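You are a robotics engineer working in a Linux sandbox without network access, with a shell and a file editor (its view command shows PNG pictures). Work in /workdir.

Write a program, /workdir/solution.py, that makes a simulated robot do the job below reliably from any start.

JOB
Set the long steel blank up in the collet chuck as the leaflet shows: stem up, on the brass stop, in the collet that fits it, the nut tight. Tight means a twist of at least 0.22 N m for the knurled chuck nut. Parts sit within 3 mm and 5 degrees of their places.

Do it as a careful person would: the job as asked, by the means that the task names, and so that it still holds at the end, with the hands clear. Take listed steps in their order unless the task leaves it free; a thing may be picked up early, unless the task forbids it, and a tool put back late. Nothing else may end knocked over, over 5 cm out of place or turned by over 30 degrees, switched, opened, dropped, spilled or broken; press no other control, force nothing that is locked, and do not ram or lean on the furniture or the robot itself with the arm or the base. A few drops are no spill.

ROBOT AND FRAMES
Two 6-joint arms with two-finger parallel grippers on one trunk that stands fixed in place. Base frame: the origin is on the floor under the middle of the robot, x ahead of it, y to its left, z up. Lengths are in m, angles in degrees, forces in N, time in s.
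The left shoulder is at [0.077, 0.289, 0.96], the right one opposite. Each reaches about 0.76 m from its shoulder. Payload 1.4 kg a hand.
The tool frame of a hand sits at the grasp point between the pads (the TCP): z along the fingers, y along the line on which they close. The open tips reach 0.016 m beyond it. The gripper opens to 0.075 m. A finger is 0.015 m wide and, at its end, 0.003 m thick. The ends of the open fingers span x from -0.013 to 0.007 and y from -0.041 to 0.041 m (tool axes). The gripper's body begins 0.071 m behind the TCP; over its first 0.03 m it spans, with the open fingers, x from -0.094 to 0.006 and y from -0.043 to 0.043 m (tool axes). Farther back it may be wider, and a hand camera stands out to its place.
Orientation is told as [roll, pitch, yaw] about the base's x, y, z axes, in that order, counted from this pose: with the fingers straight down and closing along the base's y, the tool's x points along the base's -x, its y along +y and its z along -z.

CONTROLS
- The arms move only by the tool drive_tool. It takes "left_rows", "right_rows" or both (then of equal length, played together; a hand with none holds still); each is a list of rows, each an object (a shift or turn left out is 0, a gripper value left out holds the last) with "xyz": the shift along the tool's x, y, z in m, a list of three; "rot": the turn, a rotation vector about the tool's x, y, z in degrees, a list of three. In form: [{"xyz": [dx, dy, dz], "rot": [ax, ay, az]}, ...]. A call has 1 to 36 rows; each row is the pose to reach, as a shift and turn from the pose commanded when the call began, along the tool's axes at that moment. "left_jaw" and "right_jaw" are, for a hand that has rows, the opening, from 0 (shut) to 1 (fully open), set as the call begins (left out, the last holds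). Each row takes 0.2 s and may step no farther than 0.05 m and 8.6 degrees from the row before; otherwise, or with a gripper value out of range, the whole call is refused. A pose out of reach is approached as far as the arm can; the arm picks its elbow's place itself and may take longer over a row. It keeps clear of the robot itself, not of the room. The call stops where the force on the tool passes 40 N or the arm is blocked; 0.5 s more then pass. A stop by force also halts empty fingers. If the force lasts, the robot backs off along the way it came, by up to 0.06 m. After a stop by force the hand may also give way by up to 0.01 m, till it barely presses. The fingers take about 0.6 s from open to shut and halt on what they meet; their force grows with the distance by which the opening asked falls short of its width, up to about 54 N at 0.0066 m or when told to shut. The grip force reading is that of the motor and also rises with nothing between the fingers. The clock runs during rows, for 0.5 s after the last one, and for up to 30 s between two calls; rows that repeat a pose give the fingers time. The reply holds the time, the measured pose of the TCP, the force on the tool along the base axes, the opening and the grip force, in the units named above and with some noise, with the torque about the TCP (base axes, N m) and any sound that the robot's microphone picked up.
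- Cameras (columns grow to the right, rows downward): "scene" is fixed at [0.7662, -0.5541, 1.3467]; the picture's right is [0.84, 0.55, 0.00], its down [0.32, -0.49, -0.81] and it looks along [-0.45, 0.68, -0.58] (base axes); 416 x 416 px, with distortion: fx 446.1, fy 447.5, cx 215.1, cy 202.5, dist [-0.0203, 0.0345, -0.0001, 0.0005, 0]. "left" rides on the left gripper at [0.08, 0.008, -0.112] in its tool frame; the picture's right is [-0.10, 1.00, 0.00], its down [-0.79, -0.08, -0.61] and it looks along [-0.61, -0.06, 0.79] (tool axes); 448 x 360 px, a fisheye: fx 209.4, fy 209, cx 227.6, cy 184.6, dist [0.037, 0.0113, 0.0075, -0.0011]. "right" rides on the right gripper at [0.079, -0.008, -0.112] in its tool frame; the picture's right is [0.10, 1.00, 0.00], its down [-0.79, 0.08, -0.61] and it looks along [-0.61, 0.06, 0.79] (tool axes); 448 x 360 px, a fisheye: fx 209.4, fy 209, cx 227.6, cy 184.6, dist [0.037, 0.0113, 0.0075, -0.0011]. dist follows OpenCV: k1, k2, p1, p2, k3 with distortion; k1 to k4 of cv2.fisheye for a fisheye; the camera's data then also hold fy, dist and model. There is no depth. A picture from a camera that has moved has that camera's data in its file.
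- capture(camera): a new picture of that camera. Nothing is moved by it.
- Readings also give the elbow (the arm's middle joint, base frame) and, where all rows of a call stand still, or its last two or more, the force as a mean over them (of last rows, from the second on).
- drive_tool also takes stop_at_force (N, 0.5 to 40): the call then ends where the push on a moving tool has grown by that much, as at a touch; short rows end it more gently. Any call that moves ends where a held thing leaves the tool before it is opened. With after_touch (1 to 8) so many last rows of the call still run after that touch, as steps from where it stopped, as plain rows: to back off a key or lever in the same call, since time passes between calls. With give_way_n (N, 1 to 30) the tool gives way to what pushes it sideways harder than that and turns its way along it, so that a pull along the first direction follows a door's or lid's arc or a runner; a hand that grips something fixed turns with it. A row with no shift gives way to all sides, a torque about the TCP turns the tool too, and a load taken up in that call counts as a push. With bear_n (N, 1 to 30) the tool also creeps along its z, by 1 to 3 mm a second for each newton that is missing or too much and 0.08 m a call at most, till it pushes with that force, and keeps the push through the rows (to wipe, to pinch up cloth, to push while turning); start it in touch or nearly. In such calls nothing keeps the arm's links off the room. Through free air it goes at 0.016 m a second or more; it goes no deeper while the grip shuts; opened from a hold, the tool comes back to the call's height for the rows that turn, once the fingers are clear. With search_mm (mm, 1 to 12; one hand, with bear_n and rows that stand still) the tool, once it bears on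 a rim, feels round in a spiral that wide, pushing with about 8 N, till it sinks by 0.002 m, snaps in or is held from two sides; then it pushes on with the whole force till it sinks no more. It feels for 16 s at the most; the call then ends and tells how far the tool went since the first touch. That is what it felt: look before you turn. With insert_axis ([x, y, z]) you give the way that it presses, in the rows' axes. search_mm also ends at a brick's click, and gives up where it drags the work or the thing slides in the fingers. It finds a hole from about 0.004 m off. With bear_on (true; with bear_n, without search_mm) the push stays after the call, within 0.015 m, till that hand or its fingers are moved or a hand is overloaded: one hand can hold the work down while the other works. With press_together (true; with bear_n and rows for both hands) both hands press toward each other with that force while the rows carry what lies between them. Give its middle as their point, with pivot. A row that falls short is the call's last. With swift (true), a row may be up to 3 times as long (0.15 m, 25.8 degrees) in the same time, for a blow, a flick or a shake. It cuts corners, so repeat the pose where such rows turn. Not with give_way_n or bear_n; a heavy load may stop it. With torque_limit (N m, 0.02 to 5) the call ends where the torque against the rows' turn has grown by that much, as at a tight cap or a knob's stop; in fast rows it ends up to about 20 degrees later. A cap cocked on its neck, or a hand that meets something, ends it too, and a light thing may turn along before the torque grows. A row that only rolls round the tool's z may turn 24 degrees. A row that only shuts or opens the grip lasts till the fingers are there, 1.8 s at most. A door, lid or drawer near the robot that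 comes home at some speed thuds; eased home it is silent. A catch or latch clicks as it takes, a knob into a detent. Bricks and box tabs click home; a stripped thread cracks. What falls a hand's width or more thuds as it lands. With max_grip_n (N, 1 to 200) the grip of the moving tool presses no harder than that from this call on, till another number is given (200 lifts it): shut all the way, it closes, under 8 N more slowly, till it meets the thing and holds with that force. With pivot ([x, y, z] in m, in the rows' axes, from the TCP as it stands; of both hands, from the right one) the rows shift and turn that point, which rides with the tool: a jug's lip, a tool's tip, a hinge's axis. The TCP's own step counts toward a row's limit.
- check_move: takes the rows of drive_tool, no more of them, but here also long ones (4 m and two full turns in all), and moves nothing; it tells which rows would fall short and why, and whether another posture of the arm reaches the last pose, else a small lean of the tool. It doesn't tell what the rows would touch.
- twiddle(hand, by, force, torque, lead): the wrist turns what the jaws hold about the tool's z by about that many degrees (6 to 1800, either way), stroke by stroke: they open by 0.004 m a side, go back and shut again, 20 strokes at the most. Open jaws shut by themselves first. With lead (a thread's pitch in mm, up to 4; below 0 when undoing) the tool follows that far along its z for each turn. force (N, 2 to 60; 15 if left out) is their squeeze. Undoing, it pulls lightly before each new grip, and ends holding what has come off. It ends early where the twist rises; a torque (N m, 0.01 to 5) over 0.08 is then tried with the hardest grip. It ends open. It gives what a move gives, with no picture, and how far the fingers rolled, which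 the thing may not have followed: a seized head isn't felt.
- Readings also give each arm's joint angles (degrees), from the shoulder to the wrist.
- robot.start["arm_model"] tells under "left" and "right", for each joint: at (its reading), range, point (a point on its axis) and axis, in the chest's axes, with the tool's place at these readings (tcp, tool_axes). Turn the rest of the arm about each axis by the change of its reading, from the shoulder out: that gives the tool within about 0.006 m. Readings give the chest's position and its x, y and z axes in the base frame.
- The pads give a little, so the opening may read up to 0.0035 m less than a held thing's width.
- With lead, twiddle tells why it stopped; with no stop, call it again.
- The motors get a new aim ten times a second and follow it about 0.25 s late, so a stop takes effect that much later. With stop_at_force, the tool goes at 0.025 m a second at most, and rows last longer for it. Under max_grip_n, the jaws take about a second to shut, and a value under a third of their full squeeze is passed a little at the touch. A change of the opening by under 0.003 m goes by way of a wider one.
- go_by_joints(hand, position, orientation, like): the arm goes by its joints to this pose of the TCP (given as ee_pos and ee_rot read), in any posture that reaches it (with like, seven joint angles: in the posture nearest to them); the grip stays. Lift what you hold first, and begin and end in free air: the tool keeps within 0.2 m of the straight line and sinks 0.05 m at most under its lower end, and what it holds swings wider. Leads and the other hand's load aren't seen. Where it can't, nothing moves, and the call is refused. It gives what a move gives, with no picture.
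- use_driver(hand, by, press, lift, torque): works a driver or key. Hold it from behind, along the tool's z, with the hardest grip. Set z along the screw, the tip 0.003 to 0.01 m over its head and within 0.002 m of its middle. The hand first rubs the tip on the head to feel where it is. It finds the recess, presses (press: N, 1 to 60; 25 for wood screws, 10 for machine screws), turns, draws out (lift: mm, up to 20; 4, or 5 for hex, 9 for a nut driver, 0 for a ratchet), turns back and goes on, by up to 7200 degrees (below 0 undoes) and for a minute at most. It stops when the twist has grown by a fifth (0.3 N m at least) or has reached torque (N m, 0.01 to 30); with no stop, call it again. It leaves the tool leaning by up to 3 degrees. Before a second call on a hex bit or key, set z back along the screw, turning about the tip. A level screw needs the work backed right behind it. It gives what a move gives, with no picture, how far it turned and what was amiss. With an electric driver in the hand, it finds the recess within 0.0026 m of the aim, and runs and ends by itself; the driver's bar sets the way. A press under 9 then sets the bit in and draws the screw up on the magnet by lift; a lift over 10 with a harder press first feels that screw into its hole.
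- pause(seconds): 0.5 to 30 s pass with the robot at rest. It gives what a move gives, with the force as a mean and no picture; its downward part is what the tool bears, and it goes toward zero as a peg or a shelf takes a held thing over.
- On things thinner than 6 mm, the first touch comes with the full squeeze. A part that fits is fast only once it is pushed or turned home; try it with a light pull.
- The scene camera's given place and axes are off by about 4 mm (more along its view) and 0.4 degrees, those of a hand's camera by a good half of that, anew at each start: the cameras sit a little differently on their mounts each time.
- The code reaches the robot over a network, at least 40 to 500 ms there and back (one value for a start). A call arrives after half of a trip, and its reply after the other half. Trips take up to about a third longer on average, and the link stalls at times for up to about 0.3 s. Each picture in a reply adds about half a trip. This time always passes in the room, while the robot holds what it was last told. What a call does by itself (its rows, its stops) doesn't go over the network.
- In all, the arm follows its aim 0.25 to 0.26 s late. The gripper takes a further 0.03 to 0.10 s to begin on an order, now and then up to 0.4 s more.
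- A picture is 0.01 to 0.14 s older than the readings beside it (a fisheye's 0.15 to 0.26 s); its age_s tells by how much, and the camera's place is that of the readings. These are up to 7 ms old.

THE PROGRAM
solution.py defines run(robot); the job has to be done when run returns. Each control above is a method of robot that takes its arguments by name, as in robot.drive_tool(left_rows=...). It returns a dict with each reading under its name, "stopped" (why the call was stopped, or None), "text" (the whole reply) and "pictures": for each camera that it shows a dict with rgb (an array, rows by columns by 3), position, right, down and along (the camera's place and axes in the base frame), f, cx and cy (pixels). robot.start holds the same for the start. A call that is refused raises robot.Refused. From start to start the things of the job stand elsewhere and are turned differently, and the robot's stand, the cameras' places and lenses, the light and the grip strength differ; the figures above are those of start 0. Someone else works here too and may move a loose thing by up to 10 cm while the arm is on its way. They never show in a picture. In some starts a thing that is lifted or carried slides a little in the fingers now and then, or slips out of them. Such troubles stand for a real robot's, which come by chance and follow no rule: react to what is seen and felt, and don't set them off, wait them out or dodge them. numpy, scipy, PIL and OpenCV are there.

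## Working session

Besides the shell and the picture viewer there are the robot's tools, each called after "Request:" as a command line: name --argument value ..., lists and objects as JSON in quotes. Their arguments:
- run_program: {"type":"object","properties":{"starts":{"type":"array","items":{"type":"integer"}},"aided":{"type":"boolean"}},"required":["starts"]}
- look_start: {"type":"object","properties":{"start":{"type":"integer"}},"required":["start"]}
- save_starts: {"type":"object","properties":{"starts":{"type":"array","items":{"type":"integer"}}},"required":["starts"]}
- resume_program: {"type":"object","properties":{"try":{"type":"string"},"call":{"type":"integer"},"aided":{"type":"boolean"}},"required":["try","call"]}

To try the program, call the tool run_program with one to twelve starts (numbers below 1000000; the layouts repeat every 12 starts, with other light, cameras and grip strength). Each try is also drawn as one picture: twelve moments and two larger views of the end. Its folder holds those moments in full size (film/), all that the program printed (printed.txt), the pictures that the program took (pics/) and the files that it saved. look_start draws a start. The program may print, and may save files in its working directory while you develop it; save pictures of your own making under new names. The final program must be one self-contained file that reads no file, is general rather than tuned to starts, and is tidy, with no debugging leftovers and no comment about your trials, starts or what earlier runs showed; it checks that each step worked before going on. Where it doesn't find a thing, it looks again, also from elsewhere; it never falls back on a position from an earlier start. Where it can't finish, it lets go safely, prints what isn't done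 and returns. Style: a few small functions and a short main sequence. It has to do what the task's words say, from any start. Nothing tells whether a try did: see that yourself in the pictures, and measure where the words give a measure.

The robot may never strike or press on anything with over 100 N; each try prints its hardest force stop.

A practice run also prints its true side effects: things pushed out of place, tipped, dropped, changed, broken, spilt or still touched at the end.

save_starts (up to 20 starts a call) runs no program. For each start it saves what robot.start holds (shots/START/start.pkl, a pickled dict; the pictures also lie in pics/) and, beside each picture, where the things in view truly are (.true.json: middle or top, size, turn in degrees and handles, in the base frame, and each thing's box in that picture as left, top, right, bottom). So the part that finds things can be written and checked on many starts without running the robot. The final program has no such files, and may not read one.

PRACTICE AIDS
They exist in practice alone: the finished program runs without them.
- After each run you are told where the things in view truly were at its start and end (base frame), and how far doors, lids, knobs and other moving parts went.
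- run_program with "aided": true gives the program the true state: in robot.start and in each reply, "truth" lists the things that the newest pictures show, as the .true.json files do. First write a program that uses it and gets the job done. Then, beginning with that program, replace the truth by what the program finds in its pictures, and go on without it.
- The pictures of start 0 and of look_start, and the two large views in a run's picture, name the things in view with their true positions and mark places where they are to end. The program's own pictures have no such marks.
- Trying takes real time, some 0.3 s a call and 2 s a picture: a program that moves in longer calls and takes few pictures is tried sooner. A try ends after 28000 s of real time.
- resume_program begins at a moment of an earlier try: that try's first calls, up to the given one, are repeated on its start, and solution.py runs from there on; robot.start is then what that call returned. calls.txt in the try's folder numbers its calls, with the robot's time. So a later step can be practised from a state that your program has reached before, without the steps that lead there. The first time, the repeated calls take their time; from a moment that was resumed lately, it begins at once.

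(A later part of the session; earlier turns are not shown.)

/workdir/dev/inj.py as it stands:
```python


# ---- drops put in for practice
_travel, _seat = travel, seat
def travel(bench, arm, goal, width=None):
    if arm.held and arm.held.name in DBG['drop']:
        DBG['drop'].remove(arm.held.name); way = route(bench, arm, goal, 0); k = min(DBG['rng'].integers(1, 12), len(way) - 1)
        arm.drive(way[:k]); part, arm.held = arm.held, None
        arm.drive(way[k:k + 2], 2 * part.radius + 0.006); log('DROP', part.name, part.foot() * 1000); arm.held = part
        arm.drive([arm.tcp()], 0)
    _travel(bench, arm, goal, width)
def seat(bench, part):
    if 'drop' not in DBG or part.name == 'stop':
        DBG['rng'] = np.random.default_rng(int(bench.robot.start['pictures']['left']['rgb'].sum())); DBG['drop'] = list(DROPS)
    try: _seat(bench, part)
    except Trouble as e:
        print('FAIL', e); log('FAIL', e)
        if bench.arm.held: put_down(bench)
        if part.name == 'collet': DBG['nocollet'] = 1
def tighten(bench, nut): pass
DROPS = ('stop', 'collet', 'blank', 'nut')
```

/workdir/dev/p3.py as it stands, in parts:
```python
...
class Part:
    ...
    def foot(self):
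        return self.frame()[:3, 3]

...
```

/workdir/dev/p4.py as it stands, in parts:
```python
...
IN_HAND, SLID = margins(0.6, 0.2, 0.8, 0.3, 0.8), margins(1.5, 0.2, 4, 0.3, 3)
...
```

Request:
run_program --starts '[12,13,14,16,18,23]' --aided true

```text
start 12: the program ran to its end; ended at 566 s after 263 calls; force stops 0; side effects: none; picture: runs/022_start12/film.png
truly, at the start (base frame, m): depth stop middle [0.583, -0.093, 0.735], turned 144.0 degrees; red-ringed collet middle [0.455, 0.123, 0.738], turned -141.0 degrees; long steel blank middle [0.579, -0.004, 0.772], turned -38.0 degrees; knurled chuck nut middle [0.489, 0.046, 0.733], turned 11.0 degrees; yellow-ringed collet middle [0.277, 0.117, 0.748], turned -45.0 degrees; blue-ringed collet middle [0.364, 0.204, 0.748], turned -45.0 degrees; collet board middle [0.32, 0.16, 0.729], turned -45.0 degrees; collet chuck leaflet middle [0.606, 0.169, 0.867], turned -42.0 degrees; chuck parts board middle [0.538, -0.055, 0.732], turned -38.0 degrees; round nozzle middle [0.574, -0.185, 0.746], turned -45.0 degrees; coolant valve fitting middle [0.634, -0.125, 0.759], turned -45.0 degrees; two-way branch middle [0.625, -0.236, 0.752], turned -45.0 degrees; hose board middle [0.631, -0.179, 0.73], turned -45.0 degrees; short hose piece middle [0.689, -0.173, 0.751], turned -45.0 degrees
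truly, at the end (base frame, m): depth stop middle [0.6, -0.09, 0.728], turned -55.0 degrees; red-ringed collet middle [0.547, 0.123, 0.738], turned 46.0 degrees; long steel blank middle [0.68, 0.01, 0.726], turned -133.0 degrees; knurled chuck nut middle [0.395, 0.009, 0.801], turned 61.0 degrees; blue-ringed collet middle [0.364, 0.204, 0.748], turned -45.0 degrees; yellow-ringed collet middle [0.277, 0.117, 0.748], turned -45.0 degrees; collet board middle [0.32, 0.16, 0.729], turned -45.0 degrees
the stop slipped out of the fingers
FAIL the stop is out of reach
the collet is not where it was
the collet slipped out of the fingers
FAIL the collet is out of reach
the blank slipped out of the fingers
FAIL the blank is out of reach
the nut slipped out of the fingers

start 13: the program ran to its end; ended at 757 s after 389 calls; force stops 0; side effects: none; picture: runs/022_start13/film.png
truly, at the start (base frame, m): depth stop middle [0.46, 0.155, 0.735], turned 83.0 degrees; red-ringed collet middle [0.499, 0.024, 0.738], turned 103.0 degrees; long steel blank middle [0.602, -0.036, 0.772], turned -47.0 degrees; knurled chuck nut middle [0.577, 0.071, 0.733], turned -178.0 degrees; blue-ringed collet middle [0.364, 0.204, 0.748], turned -45.0 degrees; yellow-ringed collet middle [0.277, 0.117, 0.748], turned -45.0 degrees; collet board middle [0.32, 0.16, 0.729], turned -45.0 degrees; collet chuck leaflet middle [0.601, 0.215, 0.867], turned -45.0 degrees; chuck parts board middle [0.554, -0.081, 0.732], turned -47.0 degrees; round nozzle middle [0.574, -0.185, 0.746], turned -45.0 degrees; coolant valve fitting middle [0.634, -0.125, 0.759], turned -45.0 degrees
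truly, at the end (base frame, m): long steel blank middle [0.395, 0.009, 0.812], turned -85.0 degrees; knurled chuck nut middle [0.395, 0.009, 0.801], turned 172.0 degrees; blue-ringed collet middle [0.364, 0.204, 0.748], turned -45.0 degrees; yellow-ringed collet middle [0.277, 0.117, 0.748], turned -45.0 degrees; collet board middle [0.32, 0.16, 0.729], turned -45.0 degrees
the stop slipped out of the fingers
the collet slipped out of the fingers
the blank slipped out of the fingers
the nut slipped out of the fingers

start 14: the program ran to its end; ended at 558 s after 344 calls; force stops 0; side effects: none; picture: runs/022_start14/film.png
truly, at the start (base frame, m): depth stop middle [0.395, -0.088, 0.735], turned -100.0 degrees; red-ringed collet middle [0.499, -0.007, 0.738], turned -52.0 degrees; long steel blank middle [0.622, 0.001, 0.772], turned -41.0 degrees; knurled chuck nut middle [0.488, 0.143, 0.733], turned -172.0 degrees; yellow-ringed collet middle [0.277, 0.117, 0.748], turned -45.0 degrees; blue-ringed collet middle [0.364, 0.204, 0.748], turned -45.0 degrees; collet board middle [0.32, 0.16, 0.729], turned -45.0 degrees; collet chuck leaflet middle [0.606, 0.218, 0.867], turned -46.0 degrees; round nozzle middle [0.574, -0.185, 0.746], turned -45.0 degrees; chuck parts board middle [0.578, -0.049, 0.732], turned -41.0 degrees; coolant valve fitting middle [0.634, -0.125, 0.759], turned -45.0 degrees; two-way branch middle [0.625, -0.236, 0.752], turned -45.0 degrees; hose board middle [0.631, -0.179, 0.73], turned -45.0 degrees; short hose piece middle [0.689, -0.173, 0.751], turned -45.0 degrees
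truly, at the end (base frame, m): long steel blank middle [0.396, 0.009, 0.812], turned -33.0 degrees; knurled chuck nut middle [0.395, 0.009, 0.801], turned -132.0 degrees; blue-ringed collet middle [0.364, 0.204, 0.748], turned -45.0 degrees; yellow-ringed collet middle [0.277, 0.117, 0.748], turned -45.0 degrees; collet board middle [0.32, 0.16, 0.729], turned -45.0 degrees
the stop slipped out of the fingers
the collet slipped out of the fingers
the blank slipped out of the fingers
the nut slipped out of the fingers

start 16: the program ran to its end; ended at 449 s after 226 calls; force stops 0; side effects: none; picture: runs/022_start16/film.png
truly, at the start (base frame, m): depth stop middle [0.571, 0.103, 0.735], turned 8.0 degrees; red-ringed collet middle [0.568, 0.183, 0.738], turned 120.0 degrees; long steel blank middle [0.624, -0.027, 0.772], turned -106.0 degrees; knurled chuck nut middle [0.433, 0.183, 0.738], turned 116.0 degrees; yellow-ringed collet middle [0.478, 0.287, 0.748], turned -90.0 degrees; round nozzle middle [0.475, -0.137, 0.746], turned -90.0 degrees; collet board middle [0.54, 0.287, 0.729], turned -90.0 degrees; two-way branch middle [0.475, -0.209, 0.752], turned -90.0 degrees; blue-ringed collet middle [0.602, 0.287, 0.748], turned -90.0 degrees; hose board middle [0.52, -0.173, 0.73], turned -90.0 degrees; coolant valve fitting middle [0.56, -0.137, 0.759], turned -90.0 degrees; chuck parts board middle [0.561, -0.009, 0.732], turned -106.0 degrees; short hose piece middle [0.565, -0.209, 0.751], turned -90.0 degrees; collet chuck leaflet middle [0.764, 0.122, 0.867], turned -87.0 degrees
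truly, at the end (base frame, m): red-ringed collet middle [0.683, 0.166, 0.731], turned 90.0 degrees; long steel blank middle [0.624, -0.027, 0.772], turned -106.0 degrees; knurled chuck nut middle [0.486, 0.127, 0.801], turned 149.0 degrees; yellow-ringed collet middle [0.478, 0.287, 0.748], turned -90.0 degrees; two-way branch middle [0.475, -0.209, 0.752], turned -90.0 degrees
the stop slipped out of the fingers
the collet slipped out of the fingers
FAIL the collet is out of reach
the right hand does not see the chuck
FAIL the blank is out of reach
the nut slipped out of the fingers

start 18: the program ran to its end; ended at 713 s after 397 calls; force stops 0; side effects: none; picture: runs/022_start18/film.png
truly, at the start (base frame, m): depth stop middle [0.423, 0.444, 0.735], turned 109.0 degrees; red-ringed collet middle [0.427, 0.238, 0.738], turned -17.0 degrees; long steel blank middle [0.573, 0.371, 0.772], turned -38.0 degrees; knurled chuck nut middle [0.266, 0.356, 0.733], turned -51.0 degrees; yellow-ringed collet middle [0.241, 0.435, 0.748], turned -45.0 degrees; collet board middle [0.285, 0.479, 0.729], turned -45.0 degrees; blue-ringed collet middle [0.329, 0.522, 0.748], turned -45.0 degrees; round nozzle middle [0.539, 0.133, 0.746], turned -45.0 degrees; two-way branch middle [0.59, 0.082, 0.752], turned -45.0 degrees; chuck parts board middle [0.533, 0.318, 0.732], turned -38.0 degrees; hose board middle [0.596, 0.139, 0.73], turned -45.0 degrees; collet chuck leaflet middle [0.565, 0.533, 0.867], turned -45.0 degrees; coolant valve fitting middle [0.599, 0.193, 0.759], turned -45.0 degrees
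truly, at the end (base frame, m): red-ringed collet middle [0.36, 0.327, 0.788], turned 123.0 degrees; long steel blank middle [0.36, 0.327, 0.812], turned 121.0 degrees; knurled chuck nut middle [0.248, 0.348, 0.733], turned -50.0 degrees; yellow-ringed collet middle [0.241, 0.435, 0.748], turned -45.0 degrees; blue-ringed collet middle [0.329, 0.522, 0.748], turned -45.0 degrees; collet board middle [0.285, 0.479, 0.729], turned -45.0 degrees; collet chuck leaflet middle [0.566, 0.533, 0.867], turned -45.0 degrees
the stop slipped out of the fingers
the collet slipped out of the fingers
the collet is not where it was
the blank slipped out of the fingers
the nut slipped out of the fingers
CRASH Refused('the rows must be a list of 1 to 36 entries')

start 23: the program ran to its end; ended at 838 s after 431 calls; force stops 0; side effects: cc stop was dropped, not set down; cc blank was dropped, not set down; picture: runs/022_start23/film.png
truly, at the start (base frame, m): depth stop middle [0.487, 0.136, 0.735], turned -63.0 degrees; red-ringed collet middle [0.561, 0.156, 0.738], turned -172.0 degrees; long steel blank middle [0.654, -0.087, 0.772], turned -84.0 degrees; knurled chuck nut middle [0.604, 0.038, 0.733], turned -17.0 degrees; yellow-ringed collet middle [0.478, 0.237, 0.748], turned -90.0 degrees; collet board middle [0.54, 0.237, 0.729], turned -90.0 degrees; blue-ringed collet middle [0.602, 0.237, 0.748], turned -90.0 degrees; round nozzle middle [0.475, -0.187, 0.746], turned -90.0 degrees; two-way branch middle [0.475, -0.259, 0.752], turned -90.0 degrees; coolant valve fitting middle [0.56, -0.187, 0.759], turned -90.0 degrees; hose board middle [0.52, -0.223, 0.73], turned -90.0 degrees; chuck parts board middle [0.588, -0.094, 0.732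], turned -84.0 degrees; short hose piece middle [0.565, -0.259, 0.751], turned -90.0 degrees
truly, at the end (base frame, m): depth stop middle [0.537, 0.232, 0.744], turned -31.0 degrees; red-ringed collet middle [0.533, 0.152, 0.731], turned 124.0 degrees; long steel blank middle [0.485, 0.075, 0.782], turned -68.0 degrees; knurled chuck nut middle [0.486, 0.077, 0.801], turned -32.0 degrees; two-way branch middle [0.475, -0.259, 0.752], turned -90.0 degrees; yellow-ringed collet middle [0.478, 0.237, 0.748], turned -90.0 degrees; round nozzle middle [0.475, -0.187, 0.746], turned -90.0 degrees
the stop slipped out of the fingers
the stop slipped out of the fingers
FAIL the stop was not found
the collet slipped out of the fingers
FAIL the collet is out of reach
the blank slipped out of the fingers
FAIL the blank is out of reach
the fingers did not get the nut
the nut slipped out of the fingers
the fingers did not get the nut
```

```bash
cd /workdir; cat > dev/r.sh <<'E'
#!/bin/sh
# r.sh PREFIX : recovery log
for d in $(ls -d /workdir/runs/$1* | sort -V); do echo "== $(basename $d)"; awk '/\] plan /{p=$3} /\] DROP/{p=$3} (/\] locate/&&$3==p)||/\] (plan|DROP|FAIL|brass|seated|SLID|insert True)/||/LOST/&&!/slipped/||/! drive/&&!/torque grew|held thing/{print} /\] plan /{h=0} /\] held/&&!h{print; h=1}' $d/out.txt | sed -E 's/array//; s/ None$//; s/ foot.*//; s/ yaw [-0-9.]*//; s/ ?\[ ?-?0\. -?0\. 1\.\ ?]//; s/(plan [a-z]+ [a-z]+ [-0-9]+ \[[^]]*\]) \[[^]]*\]/\1/; s/\[.stopped in.*//' | cut -c1-120; done
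E
sh dev/r.sh 022
```

```text
== 022_start12
[34] plan stop right 30 [2.37 0.37]
[87] DROP stop [ 584.85 -109.01 820.04]
[100] locate stop 0.94 [ 603.9 -104.7 725.1] [-0.85 -0.53 0.02] stop:[600. -90. 728.] tilt 90
[100] FAIL the stop is out of reach
[100] plan collet left 5 [0.34 0. ]
[110] LOST the collet is not where it was
[121] locate collet 0.81 [521.2 85.1 738.7] [ 0.01 -0. 1. ] collet:[513. 98. 738.] tilt 0
[121] plan collet left 10 [1.13 0.47]
[141] ! drive_tool None ['heard: thud']
[141] DROP collet [503.66 76.92 843.55]
[155] locate collet 0.09 [ 663.6 -153.5 747.7] collet:[547. 123. 738.] tilt 180
[155] FAIL the collet is out of reach
[155] plan blank right 30 [2. 0.]
[175] ! drive_tool None ['heard: thud']
[175] DROP blank [585.32 -18.29 832.04]
[190] locate blank 0.21 [407.7 204.4 722.1] [ 0.41 -0.89 0.19] blank:[680. 10. 726.] tilt 90
[190] FAIL the blank is out of reach
[190] plan nut left 5 [0.58 0.25]
[210] DROP nut [480.65 41.83 819.54]
[226] locate nut 0.92 [466.2 64.7 732.9] [-0.01 -0. 1. ] nut:[457. 77. 733.] tilt 0
[226] plan nut left 0 [0.3 0. ]
[248] held nut err [-0.2 0.4 -0.3] tilt 1.9 1
[251] SLID
[261] seated? nut 1.0
== 022_start13
[33] plan stop left 5 [0.51 0. ]
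[49] ! drive_tool None ['heard: thud']
[49] DROP stop [413.01 -0.42 835.97]
[55] brass [59.72 59.09 57.38] 0.0 [ 0.02 -0.04 1. ]
[67] locate stop 0.91 [446.9 56.8 734.7] stop:[428. 66. 735.] tilt 0
[67] plan stop left 5 [0.65 0.26]
[84] held stop err [-0.9 0.7 -0.1] tilt 0.3 0
[94] brass [138.57 107.74 46.33] 1.0 [ 0.02 -0.04 1. ]
[94] plan collet left 15 [1. 0.]
[111] DROP collet [474.16 8.43 843.06]
[126] locate collet 0.8 [481.9 137.9 733. ] [0.25 0.96 0.16] collet:[464. 148. 731.] tilt 81
[126] plan collet left -95 [8.92 0.46] ('VIA', ([[-0.86, -0.5 , 0.14], [ 0.44, 0.14, 0.73]]))
[159] locate collet 0.84 [421.7 129.8 733.3] [-0.88 -0.45 0.13] collet:[404. 139. 731.] tilt 81
[159] plan collet right -40 [3.32 0.06]
[207] held collet err [ 1.4 -0.6 0.9] tilt 1.4 3
[218] seated? collet 1.2
[218] plan blank right 30 [2. 0.]
[238] ! drive_tool None ['heard: thud']
[238] DROP blank [589.82 -43.14 853.36]
[252] locate blank 0.37 [462.7 -98.4 731.2] [-0.61 0.74 -0.28] blank:[454. -93. 731.] tilt 102
[252] plan blank right 120 [10.88 0.78] ('VIA', ([[-0.26, 0.97, 0. ], [ 0.44, 0.07, 0.73]]))
[286] locate blank 0.82 [430.4 114.2 727. ] [-0.25 0.97 -0.06] blank:[417. 123. 726.] tilt 90
[286] plan blank left -55 [5.04 0.77]
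[309] held blank err [-1. 0.7 0.4] tilt 0.2 0
[323] seated? blank -1.0
[323] plan nut left 25 [1.67 0. ]
[343] ! drive_tool None ['heard: thud']
[343] DROP nut [577.21 65.53 858.95]
[357] locate nut 0.82 [603. 60.3 733.7] nut:[589. 73. 733.] tilt 0
[357] plan nut left 30 [2.04 0.04]
[375] held nut err [-1.1 -0.6 1. ] tilt 0.4 1
[387] seated? nut 0.7
== 022_start14
[33] plan stop right 0 [0.31 0.07]
[78] ! drive_tool None ['heard: thud']
[78] DROP stop [400.81 -88.22 844.86]
[92] locate stop 0.93 [399.2 -94.8 735. ] stop:[395. -87. 735.] tilt 0
[92] plan stop right 0 [0.27 0.16]
[110] held stop err [1.3 0.1 0.1] tilt 0.3 1
[121] brass [116.36 91.02 37.68] 1.0 [-0.02 -0.03 1. ]
[121] plan collet right 10 [0.68 0.01]
[138] DROP collet [491.7 -26.26 821.93]
[151] locate collet 0.82 [484.6 -45.8 729.2] [-0.98 0.14 0.13] collet:[480. -37. 731.] tilt 81
[151] plan collet left -50 [5.82 1.9 ]
[174] held collet err [-1.4 0.8 2.8] tilt 1.2 2
[190] seated? collet 0.2
[190] plan blank right 35 [2.36 0.03]
[225] ! drive_tool None ['heard: thud']
[225] DROP blank [597.4 -19.66 856.78]
[239] locate blank 0.54 [605.8 -19.9 770.9] [0.01 0. 1. ] blank:[603. -8. 772.] tilt 0
[239] plan blank right 30 [2.17 0.17]
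[258] held blank err [-0.3 -0.7 1. ] tilt 0.2 1
[270] seated? blank -0.8
[270] plan nut left 0 [0.23 0.01]
[292] DROP nut [494.69 133.97 805.12]
[305] locate nut 0.78 [498.3 142.1 733. ] nut:[492. 152. 733.] tilt 0
[305] plan nut left 0 [0.24 0.03]
[323] held nut err [0.3 1.4 0.3] tilt 1.3 1
[342] seated? nut 0.8
== 022_start16
[33] plan stop left 20 [1.33 0. ]
[52] ! drive_tool None ['heard: thud']
[52] DROP stop [543.06 111.61 843.15]
[65] locate stop 0.88 [637.8 191.8 727.7] [-0.65 0.76 0. ] stop:[630. 194. 728.] tilt 90
[65] plan stop left -45 [4.49 0.89]
[85] SLID
[85] held stop err [1.5 2.4 0.8] tilt 6.3 1
[97] brass [123.78 97.23 43.17] 1.0 [ 0.03 -0.02 1. ]
[97] plan collet left 15 [1. 0.]
[114] DROP collet [576. 182.06 803.85]
[128] locate collet 0.36 [663.5 162.4 730.1] [0.97 0.21 0.12] collet:[683. 166. 731.] tilt 81
[128] FAIL the collet is out of reach
[128] plan blank right 40 [2.67 0. ]
[147] LOST the right hand does not see the chuck
[160] locate blank 0.12 [477.1 127.7 772.2] [0. 0.01 1. ] blank:[624. -27. 772.] tilt 0
[160] FAIL the blank is out of reach
[160] plan nut left 20 [1.76 0.41]
[178] DROP nut [446.75 178.14 806.73]
[191] locate nut 0.62 [440.9 178. 739.6] [-0.24 0.16 0.96] nut:[432. 179. 738.] tilt 16
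[191] plan nut left 5 [0.55 0.15]
[209] held nut err [0.1 1. 0.5] tilt 0.8 0
[218] SLID
[224] seated? nut 1.5
== 022_start18
[30] plan stop left 0 [0. 0.]
[49] DROP stop [408.01 445.32 826.46]
[63] locate stop 0.95 [409.6 446.2 735.1] stop:[424. 444. 735.] tilt 0
[63] plan stop left 0 [0. 0.]
[80] held stop err [-0.2 1.3 -0.2] tilt 0.3 1
[93] brass [93.68 73.7 29.17] 1.0 [ 0.06 -0.03 1. ]
[93] plan collet left 0 [0. 0.]
[110] DROP collet [345.18 329.6 838.61]
[116] seated? collet inf
[128] locate collet 0.66 [425.3 167.8 732. ] [ 0.58 -0.81 0.12] collet:[437. 164. 731.] tilt 81
[128] plan collet left 115 [9.4 0.19] ('VIA', ([[0.99, 0. , 0.14], [0.31, 0.44, 0.73]]))
[144] LOST the collet is not where it was
[156] locate collet 0.59 [424.2 168.9 733.2] [ 0.6 -0.79 0.1 ] collet:[437. 164. 731.] tilt 81
[156] plan collet left 115 [9.49 0.13] ('VIA', ([[0.99, 0. , 0.14], [0.31, 0.45, 0.73]]))
[190] locate collet 0.73 [326.8 443.7 731. ] [ 0.99 -0.03 0.13] collet:[340. 442. 731.] tilt 81
[190] plan collet left 55 [4.15 0.19]
[210] held collet err [ 0.2 0.2 -0.6] tilt 0.4 1
[217] ! drive_tool stopped in row 10 (left hand): the force on the tool changed by as much as was asked; the commanded p
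[217] insert True [ 0.9 -0.37 54.5 ] [-7.1 1.2 7.1]
[223] seated? collet 0.2
[223] plan blank left 0 [0.43 0.43]
[244] ! drive_tool None ['heard: thud']
[244] DROP blank [511.94 373.12 855.38]
[260] locate blank 0.36 [384.5 490.6 725.8] [ 0.44 0.89 -0.06] blank:[394. 480. 726.] tilt 90
[260] plan blank left 100 [10.44 0.21] ('VIA', ([[ 0.26, -0.97, 0. ], [ 0.39, 0.54, 0.73]]))
[296] locate blank 0.8 [408.4 496.5 728.2] [ 0.23 -0.97 -0. ] blank:[422. 495. 726.] tilt 90
[296] plan blank left -45 [4.22 1.01]
[322] held blank err [1. 1.3 1.7] tilt 0.1 1
[336] seated? blank -0.7
[336] plan nut left 0 [0.68 0.68]
[353] ! drive_tool None ['heard: thud']
[353] DROP nut [255.69 356.72 844.7 ]
[370] locate nut 0.59 [235.3 349.9 734.3] nut:[248. 348. 733.] tilt 0
[370] plan nut left 0 [0.29 0.29]
== 022_start23
[32] plan stop left 5 [2.65 2.31]
[54] ! drive_tool None ['heard: thud']
[54] DROP stop [471.57 129.24 843.05]
[68] locate stop 0.86 [481.4 209.7 737.7] [-0.11 -0.99 0. ] stop:[495. 203. 738.] tilt 91
[68] plan stop left 90 [10.43 0.62] ('VIA', ([[-0.26, -0.97, 0. ], [ 0.43, -0. , 0.73]]))
[97] locate stop 0 [480.9 195. 861.7] [-0.11 -0.99 -0. ] stop:[537. 232. 744.] tilt 58
[110] locate stop 0 [480.9 195. 861.7] [-0.11 -0.99 -0. ] stop:[537. 232. 744.] tilt 58
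[121] locate stop 0 [480.9 195. 861.7] [-0.11 -0.99 -0. ] stop:[537. 232. 744.] tilt 58
[132] locate stop 0 [480.9 195. 861.7] [-0.11 -0.99 -0. ] stop:[537. 232. 744.] tilt 58
[132] FAIL the stop was not found
[132] plan collet left 10 [0.89 0.22]
[149] ! drive_tool None ['heard: thud']
[149] DROP collet [526.34 144.1 826.51]
[162] locate collet 0.84 [518.9 159.5 730.1] [-0.98 0.16 0.13] collet:[533. 152. 731.] tilt 81
[162] FAIL the collet is out of reach
[162] plan blank right 35 [2.33 0. ]
[214] DROP blank [581.18 -5.4 855.18]
[228] locate blank 0.56 [598.2 -33.8 760.5] [ 0.01 -0. 1. ] blank:[612. -41. 762.] tilt 0
[228] plan blank right 30 [2. 0.]
[250] held blank err [ 1.1 -0.9 0.8] tilt 0.3 1
[265] seated? blank inf
[276] locate blank 0.38 [432.4 243.7 725. ] [-0.09 -0.99 0.07] blank:[485. 75. 782.] tilt 0
[276] FAIL the blank is out of reach
[276] plan nut left 30 [2.12 0.12]
[310] LOST the fingers did not get the nut
[322] locate nut 0.93 [590.2 45.2 733.4] nut:[604. 38. 733.] tilt 0
[322] plan nut left 30 [2.17 0.17]
[341] DROP nut [571.03 53.89 846.93]
[356] locate nut 0.91 [577.4 110.2 732.5] nut:[591. 103. 733.] tilt 0
[356] plan nut left 20 [1.37 0.04]
[385] LOST the fingers did not get the nut
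[396] locate nut 0.94 [576.4 109.7 733.6] nut:[591. 103. 733.] tilt 0
[396] plan nut left 20 [1.35 0.01]
[414] held nut err [ 1.3 -0.2 -0. ] tilt 0.1 0
[429] seated? nut 1.6
```

```bash
cd /workdir/dev && wc -l p1.py p2.py p3.py p4.py dbg.py inj.py && cat p1.py
```

```text
  295 p1.py
  400 p2.py
  263 p3.py
  330 p4.py
   54 dbg.py
   21 inj.py
 1363 total
"""Set the long steel blank up in the collet chuck: brass stop, collet, blank, nut."""
from itertools import product

import cv2
import numpy as np
from numpy.linalg import inv, norm
from scipy.spatial.transform import Rotation

MM, DEG = 0.001, np.pi / 180
X, Y, Z = np.eye(3)
BENCH, BOARD, MOUTH = 0.72, 0.01, 0.076


class Trouble(Exception):
    """A step did not work."""


class Lost(Trouble):
    """A part is no longer where it was."""


# ---------------------------------------------------------------- geometry

def pose(shift=(0, 0, 0), turn=(0, 0, 0)):
    """The 4 x 4 pose with this shift and this rotation vector."""
    frame = np.eye(4)
    frame[:3, :3], frame[:3, 3] = cv2.Rodrigues(np.array(turn, float))[0], shift
    return frame


def rotvec(frame):
    return Rotation.from_matrix(frame[:3, :3]).as_rotvec()


def placed(frame, points):
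    return np.asarray(points) @ frame[:3, :3].T + frame[:3, 3]


def unit(vectors):
    return vectors / (norm(vectors, axis=-1, keepdims=True) + 1e-12)


def heading(angle):
    return np.stack([np.cos(angle), np.sin(angle), 0 * angle], -1)


def turned_solid(*profile):
    """Points on a convex turned shape, given as (radius, height) pairs in mm."""
    return np.concatenate([r * heading(np.arange(0, 360, 7.5) * DEG) + z * Z for r, z in profile]) * MM


DOWN = pose(turn=np.pi * Y)


def hand_pose(point, yaw, lean):
    """Fingers down at the point, leaning forward by `lean` and closing on a level line."""
    return pose(point, yaw * Z) @ pose(turn=-lean * Y) @ DOWN


# ---------------------------------------------------------------- the robot's build

UPPER_ARM, FOREARM, WRIST_DROP, HAND = 0.264, np.array([-0.06, 0, 0.245]), 0.074, np.array([0.044, 0, 0.1663])
JOINT_RANGE = np.array([[-100, -60, 24, -88, -88, -118], [100, 118, 170, 88, 88, 118]]) * DEG
JAW = 0.075
FINGER = np.array([[-57, 1.9, -43.6], [-6.5, 0, 15.5], [5.7, 0, 15.2], [6.1, 2.55, 15.6],
                   [6.1, 7.4, -11.8], [7.5, 25.5, -58.8]]) * MM


def links(sign, q):
    """The frames of the elbow, the wrist and the TCP at these joint angles."""
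    elbow = pose([0.06, 0.3 * sign, 0.96], q[0] * Z) @ pose(0.02 * X, q[1] * Y) @ pose(UPPER_ARM * Z, q[2] * Y)
    wrist = elbow @ pose(FOREARM, (q[3] - np.pi) * Y)
    return elbow, wrist, wrist @ pose(-WRIST_DROP * Z, q[4] * X) @ pose(turn=q[5] * Z) @ DOWN @ pose(HAND)


def joints(sign, tcp):
    """The joint angles for a pose of the TCP; out of reach, the elbow comes out straight."""
    x, y, z = placed(tcp, -HAND) - [0.06, 0.3 * sign, 0.96]
    swing = np.arctan2(y, x)
    rest = pose(turn=-swing * Z) @ tcp @ DOWN
    pitch = np.arctan2(rest[0, 2], rest[2, 2])
    out, up = np.hypot(x, y) - 0.02 + WRIST_DROP * np.sin(pitch), z + WRIST_DROP * np.cos(pitch)
    fore = norm(FOREARM)
    bend = np.arccos(np.clip((out ** 2 + up ** 2 - UPPER_ARM ** 2 - fore ** 2) / (2 * UPPER_ARM * fore), -1, 1))
    shoulder = np.arctan2(out, up) - np.arctan2(fore * np.sin(bend), UPPER_ARM + fore * np.cos(bend))
    elbow = bend + np.arctan2(-FOREARM[0], FOREARM[2])
    return np.array([swing, shoulder, elbow, pitch + np.pi - shoulder - elbow,
                     -np.arcsin(rest[1, 2]), np.arctan2(rest[1, 0], rest[1, 1])])


def joint_room(q):
    return min((q - JOINT_RANGE[0]).min(), (JOINT_RANGE[1] - q).min())


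# ---------------------------------------------------------------- estimation

class Belief:
    """A Kalman filter over named quantities: the errors of the arms and the places of things."""

    def __init__(self):
        self.mean, self.cov, self.slots = np.zeros(0), np.zeros((0, 0)), {}

    def __getitem__(self, name):
        return self.mean[self.slots[name]]

    def __contains__(self, name):
        return name in self.slots

    def spread(self, name):
        return self.cov[np.ix_(self.slots[name], self.slots[name])]

    def put(self, name, mean, sigma):
        """Start a quantity afresh."""
        if name not in self:
            self.slots[name] = len(self.mean) + np.arange(len(mean))
            self.mean, self.cov = np.pad(self.mean, (0, len(mean))), np.pad(self.cov, (0, len(mean)))
        self.loosen(name, sigma, keep=0)
        self.mean[self.slots[name]] = mean

    def loosen(self, name, sigma, keep=1):
        """Scale a quantity by `keep` and let it drift by `sigma`."""
        at, scale = self.slots[name], np.ones(len(self.mean))
        scale[at] = keep
        self.mean, self.cov = self.mean * scale, self.cov * np.outer(scale, scale)
        self.cov[at, at] += np.square(sigma)

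    def update(self, names, misfit, trust=1):
        """Take in measurements. misfit() gives a row for each, in sigmas; outliers lose their weight."""
        at = np.concatenate([self.slots[name] for name in names])
        prior = self.mean.copy()
        for tolerance in (60, 20, 8, 4, 3, 3):
            miss, slopes = misfit(), []
            for i in at:
                self.mean[i] += 1e-6
                slopes.append((misfit() - miss) / 1e-6)
                self.mean[i] -= 1e-6
            weight = trust / np.sqrt(1 + (miss ** 2).sum(1, keepdims=True) / tolerance ** 2)
            slope = (slopes * weight).reshape(len(at), -1).T
            spread = self.cov[:, at] @ slope.T
            gain = spread @ inv(slope @ spread[at] + np.eye(miss.size))
            self.mean = prior + gain @ (slope @ (self.mean - prior)[at] - (miss * weight).ravel())
        self.cov = self.cov - gain @ spread.T
        self.cov = (self.cov + self.cov.T) / 2


# ---------------------------------------------------------------- pictures

BRIGHT, RED, YELLOW, BLUE = np.float32([[0.7, 0.3, 0], [1, -0.7, -0.3], [0.8, 0.2, -1], [-0.8, -0.2, 1]])
ANY_TINT = np.transpose([BRIGHT, RED])


def is_green(r, g, b):
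    return (g > 1.08 * r) & (g > 1.08 * b) & (g > 30)


def is_teal(r, g, b):
    return (b > 1.17 * r) & (g > 1.1 * r) & (b > 0.98 * g) & (b < 1.35 * g)


def is_white(r, g, b):
    return (r > 115) & (g < 1.08 * r)


def is_steel(r, g, b):
    return (r > 75) & (g < 1.08 * r) & (b > 0.8 * r)


def is_brass(r, g, b):
    return (r > 1.4 * b) & (g > 1.4 * b) & (g > 0.65 * r)


def is_red(r, g, b):
    return (r > 1.12 * g) & (r - g > 3.5 * (g - b)) & (r > 1.15 * b) & (r > 60)


def is_black(r, g, b):
    return (r < 64) & (g < 60) & (g < 1.12 * r + 5)


def is_grey(r, g, b):
    return (r < 115) & (g < 1.06 * r) & (b < 1.25 * r)


def is_plastic(r, g, b):
    return (r > 1.6 * g) & (g > 1.4 * b) | (b > 1.8 * r) & (b > 1.4 * g)


class View:
    """A picture, balanced on the green of the bench, and the way from places to its pixels."""

    def __init__(self, picture, arm=None):
        self.lens, self.arm = picture, arm
        self.given = np.eye(4)
        self.given[:3] = np.transpose([picture[key] for key in ("right", "down", "along", "position")])
        rgb = np.float32(picture["rgb"])
        r, g, b = cv2.split(cv2.blur(rgb, (5, 5)) + 4)
        bench = rgb[(g * g > 1.25 * r * b) & (g > 35)]
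        self.rgb = rgb * np.float32([95, 112, 95]) / np.median(bench, 0) if len(bench) > 500 else rgb
        self.open = cv2.erode(np.uint8(r + g + b > 18), np.ones((3, 3)), borderValue=0)
        if arm:
            self.q, self.width = arm.q, arm.width
            self.open = cv2.circle(self.open * 0, (round(picture["cx"]), round(picture["cy"])), 238, 1, -1)
            for piece in arm.pieces():
                corners = cv2.convexHull(np.int32(self.pixels(piece, arm.mount()).round()))
                cv2.fillConvexPoly(self.open, corners, 0)
            self.open = cv2.erode(self.open, np.ones((3, 3)), borderValue=0)

    def hand(self):
        return self.arm.tcp(self.q)

    def camera(self):
        return self.hand() @ self.arm.mount() if self.arm else self.given

    def pixels(self, points, camera=None):
        x, y, z = np.moveaxis(placed(inv(self.camera() if camera is None else camera), points), -1, 0)
        lens, radius = self.lens, np.hypot(x, y) + 1e-9
        fisheye = lens.get("model") == "fisheye"
        ideal = np.arctan2(radius, z) if fisheye else radius / np.maximum(z, 0.01)
        terms = enumerate(lens.get("dist", [])[:4 if fisheye else 2], 1)
        scale = ideal * (1 + sum(k * ideal ** (2 * n) for n, k in terms)) / radius
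        return np.stack([lens["cx"] + lens["f"] * x * scale, lens["cy"] + lens.get("fy", lens["f"]) * y * scale], -1)

    def at(self, pixels):
        """The colours at an array of pixels; NaN where the camera sees nothing or its own hand."""
        table = np.resize(np.float32(pixels), (pixels.size // 512 + 1, 256, 2))
        colours = cv2.remap(self.rgb, table, None, cv2.INTER_CUBIC)
        colours[cv2.remap(self.open, table, None, cv2.INTER_NEAREST) == 0] = np.nan
        return np.resize(colours, (*pixels.shape[:-1], 3))

    def tone(self, tint, pixels, floor=20):
        """How much of a tint there is at these pixels; with a low floor, shade only adds a constant."""
        return np.log((np.maximum(self.at(pixels), 0) + floor) / (80 + floor)) @ tint * (80 + floor)

    def colours(self, points):
        return np.moveaxis(self.at(self.pixels(points)) + 4, -1, 0)

    def shows(self, test, points):
        return test(*self.colours(points))


def grid(centre, half, step):
    ticks = np.arange(-round(half / step), round(half / step) + 1) * step
    return centre + ticks[:, None, None] * X + ticks[None, :, None] * Y


def share(mask, inner, outer, step):
    """For each cell of a grid, the share of the ring round it in which the mask holds."""
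    radius = norm(grid(0, outer, step), axis=2)
    ring = np.float32((radius >= inner) & (radius <= outer))
    return cv2.filter2D(np.float32(mask), -1, ring / ring.sum(), borderType=cv2.BORDER_CONSTANT)


def summit(before, top, after):
    """Where the parabola through three evenly spaced values has its top."""
    return np.clip(0.5 * (before - after) / np.minimum(before - 2 * top + after, -1e-6), -1, 1)


# name: tint, inner and outer radius, darkness of the middle, height
RINGS = {"chuck": (BRIGHT, 2.0 * MM, 4.9 * MM, 0.9, BENCH + 12.5 * MM),
         "yellow ring": (YELLOW, 5 * MM, 10.7 * MM, 0, BENCH + 46.3 * MM),
         "blue ring": (BLUE, 4 * MM, 10.7 * MM, 0, BENCH + 46.3 * MM),
         "collet seat": (BRIGHT, 10.2 * MM, 13.7 * MM, 0, BENCH + 17.7 * MM),
         "stop seat": (BRIGHT, 8.5 * MM, 12.2 * MM, 0, BENCH + 14.9 * MM)}
BOLTS = np.array([[-41, -32.5, 0], [41, -32.5, 0], [41, 32.5, 0], [-41, 32.5, 0]]) * MM


def ring_matches(view, name, centre, reach, step=0.5 * MM):
    """Where, near a place, the view shows a level ring of this kind: (likeness, place), the best first."""
    tint, inner, outer, dark, height = RINGS[name]
    radius = norm(grid(0, outer + 2.5 * MM, step), axis=2)
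    disc = np.float32(radius <= outer + 2.2 * MM)
    ring = np.float32((1 + dark) * np.tanh((radius - inner) / (0.9 * MM)) - np.tanh((radius - outer) / (0.9 * MM)))
    ring = (ring - np.average(ring, weights=disc)) * disc
    places = grid(np.r_[centre[:2], height], reach + outer + 2.5 * MM, step)
    patch = view.tone(tint, view.pixels(places))
    hidden, patch = np.float32(np.isnan(patch)), np.nan_to_num(patch)
    fit, total, squares, hidden = (cv2.matchTemplate(a, b, cv2.TM_CCORR) for a, b in
                                   ((patch, ring), (patch, disc), (patch ** 2, disc), (hidden, disc)))
    like = fit / norm(ring) / np.sqrt(abs(squares - total ** 2 / disc.sum()) + 25 * disc.sum())
    peaks = (like == cv2.dilate(like, np.ones((7, 7)))) & (like > 0.6) & (hidden < 0.5)
    found = [(like[i, j], places[i + len(disc) // 2, j + len(disc) // 2]
              + step * (summit(*like[i - 1:i + 2, j]) * X + summit(*like[i, j - 1:j + 2]) * Y))
             for i, j in np.argwhere(peaks[1:-1, 1:-1]) + 1]
    return sorted(found, key=lambda match: -match[0])


def steepest(image, pixels, normals, reach):
    """The steepest fall of an image along each normal, or of a colour image the steepest change: place, steepness."""
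    steps = np.arange(-reach - 1.5, reach + 1.51, 0.5)
    profile = image(pixels[:, None] + steps[:, None] * normals[:, None])
    fall = profile[:, :-4] + profile[:, 1:-3] - profile[:, 3:-1] - profile[:, 4:]
    fall = (fall if fall.ndim == 2 else norm(fall, axis=2)) / 3
    rows, best = np.arange(len(fall)), np.nan_to_num(fall[:, 1:-1]).argmax(1) + 1
    offset = steps[best + 2] + 0.5 * summit(fall[rows, best - 1], fall[rows, best], fall[rows, best + 1])
    return pixels + np.nan_to_num(offset)[:, None] * normals, np.where(abs(offset) < reach, fall[rows, best], 0)
```

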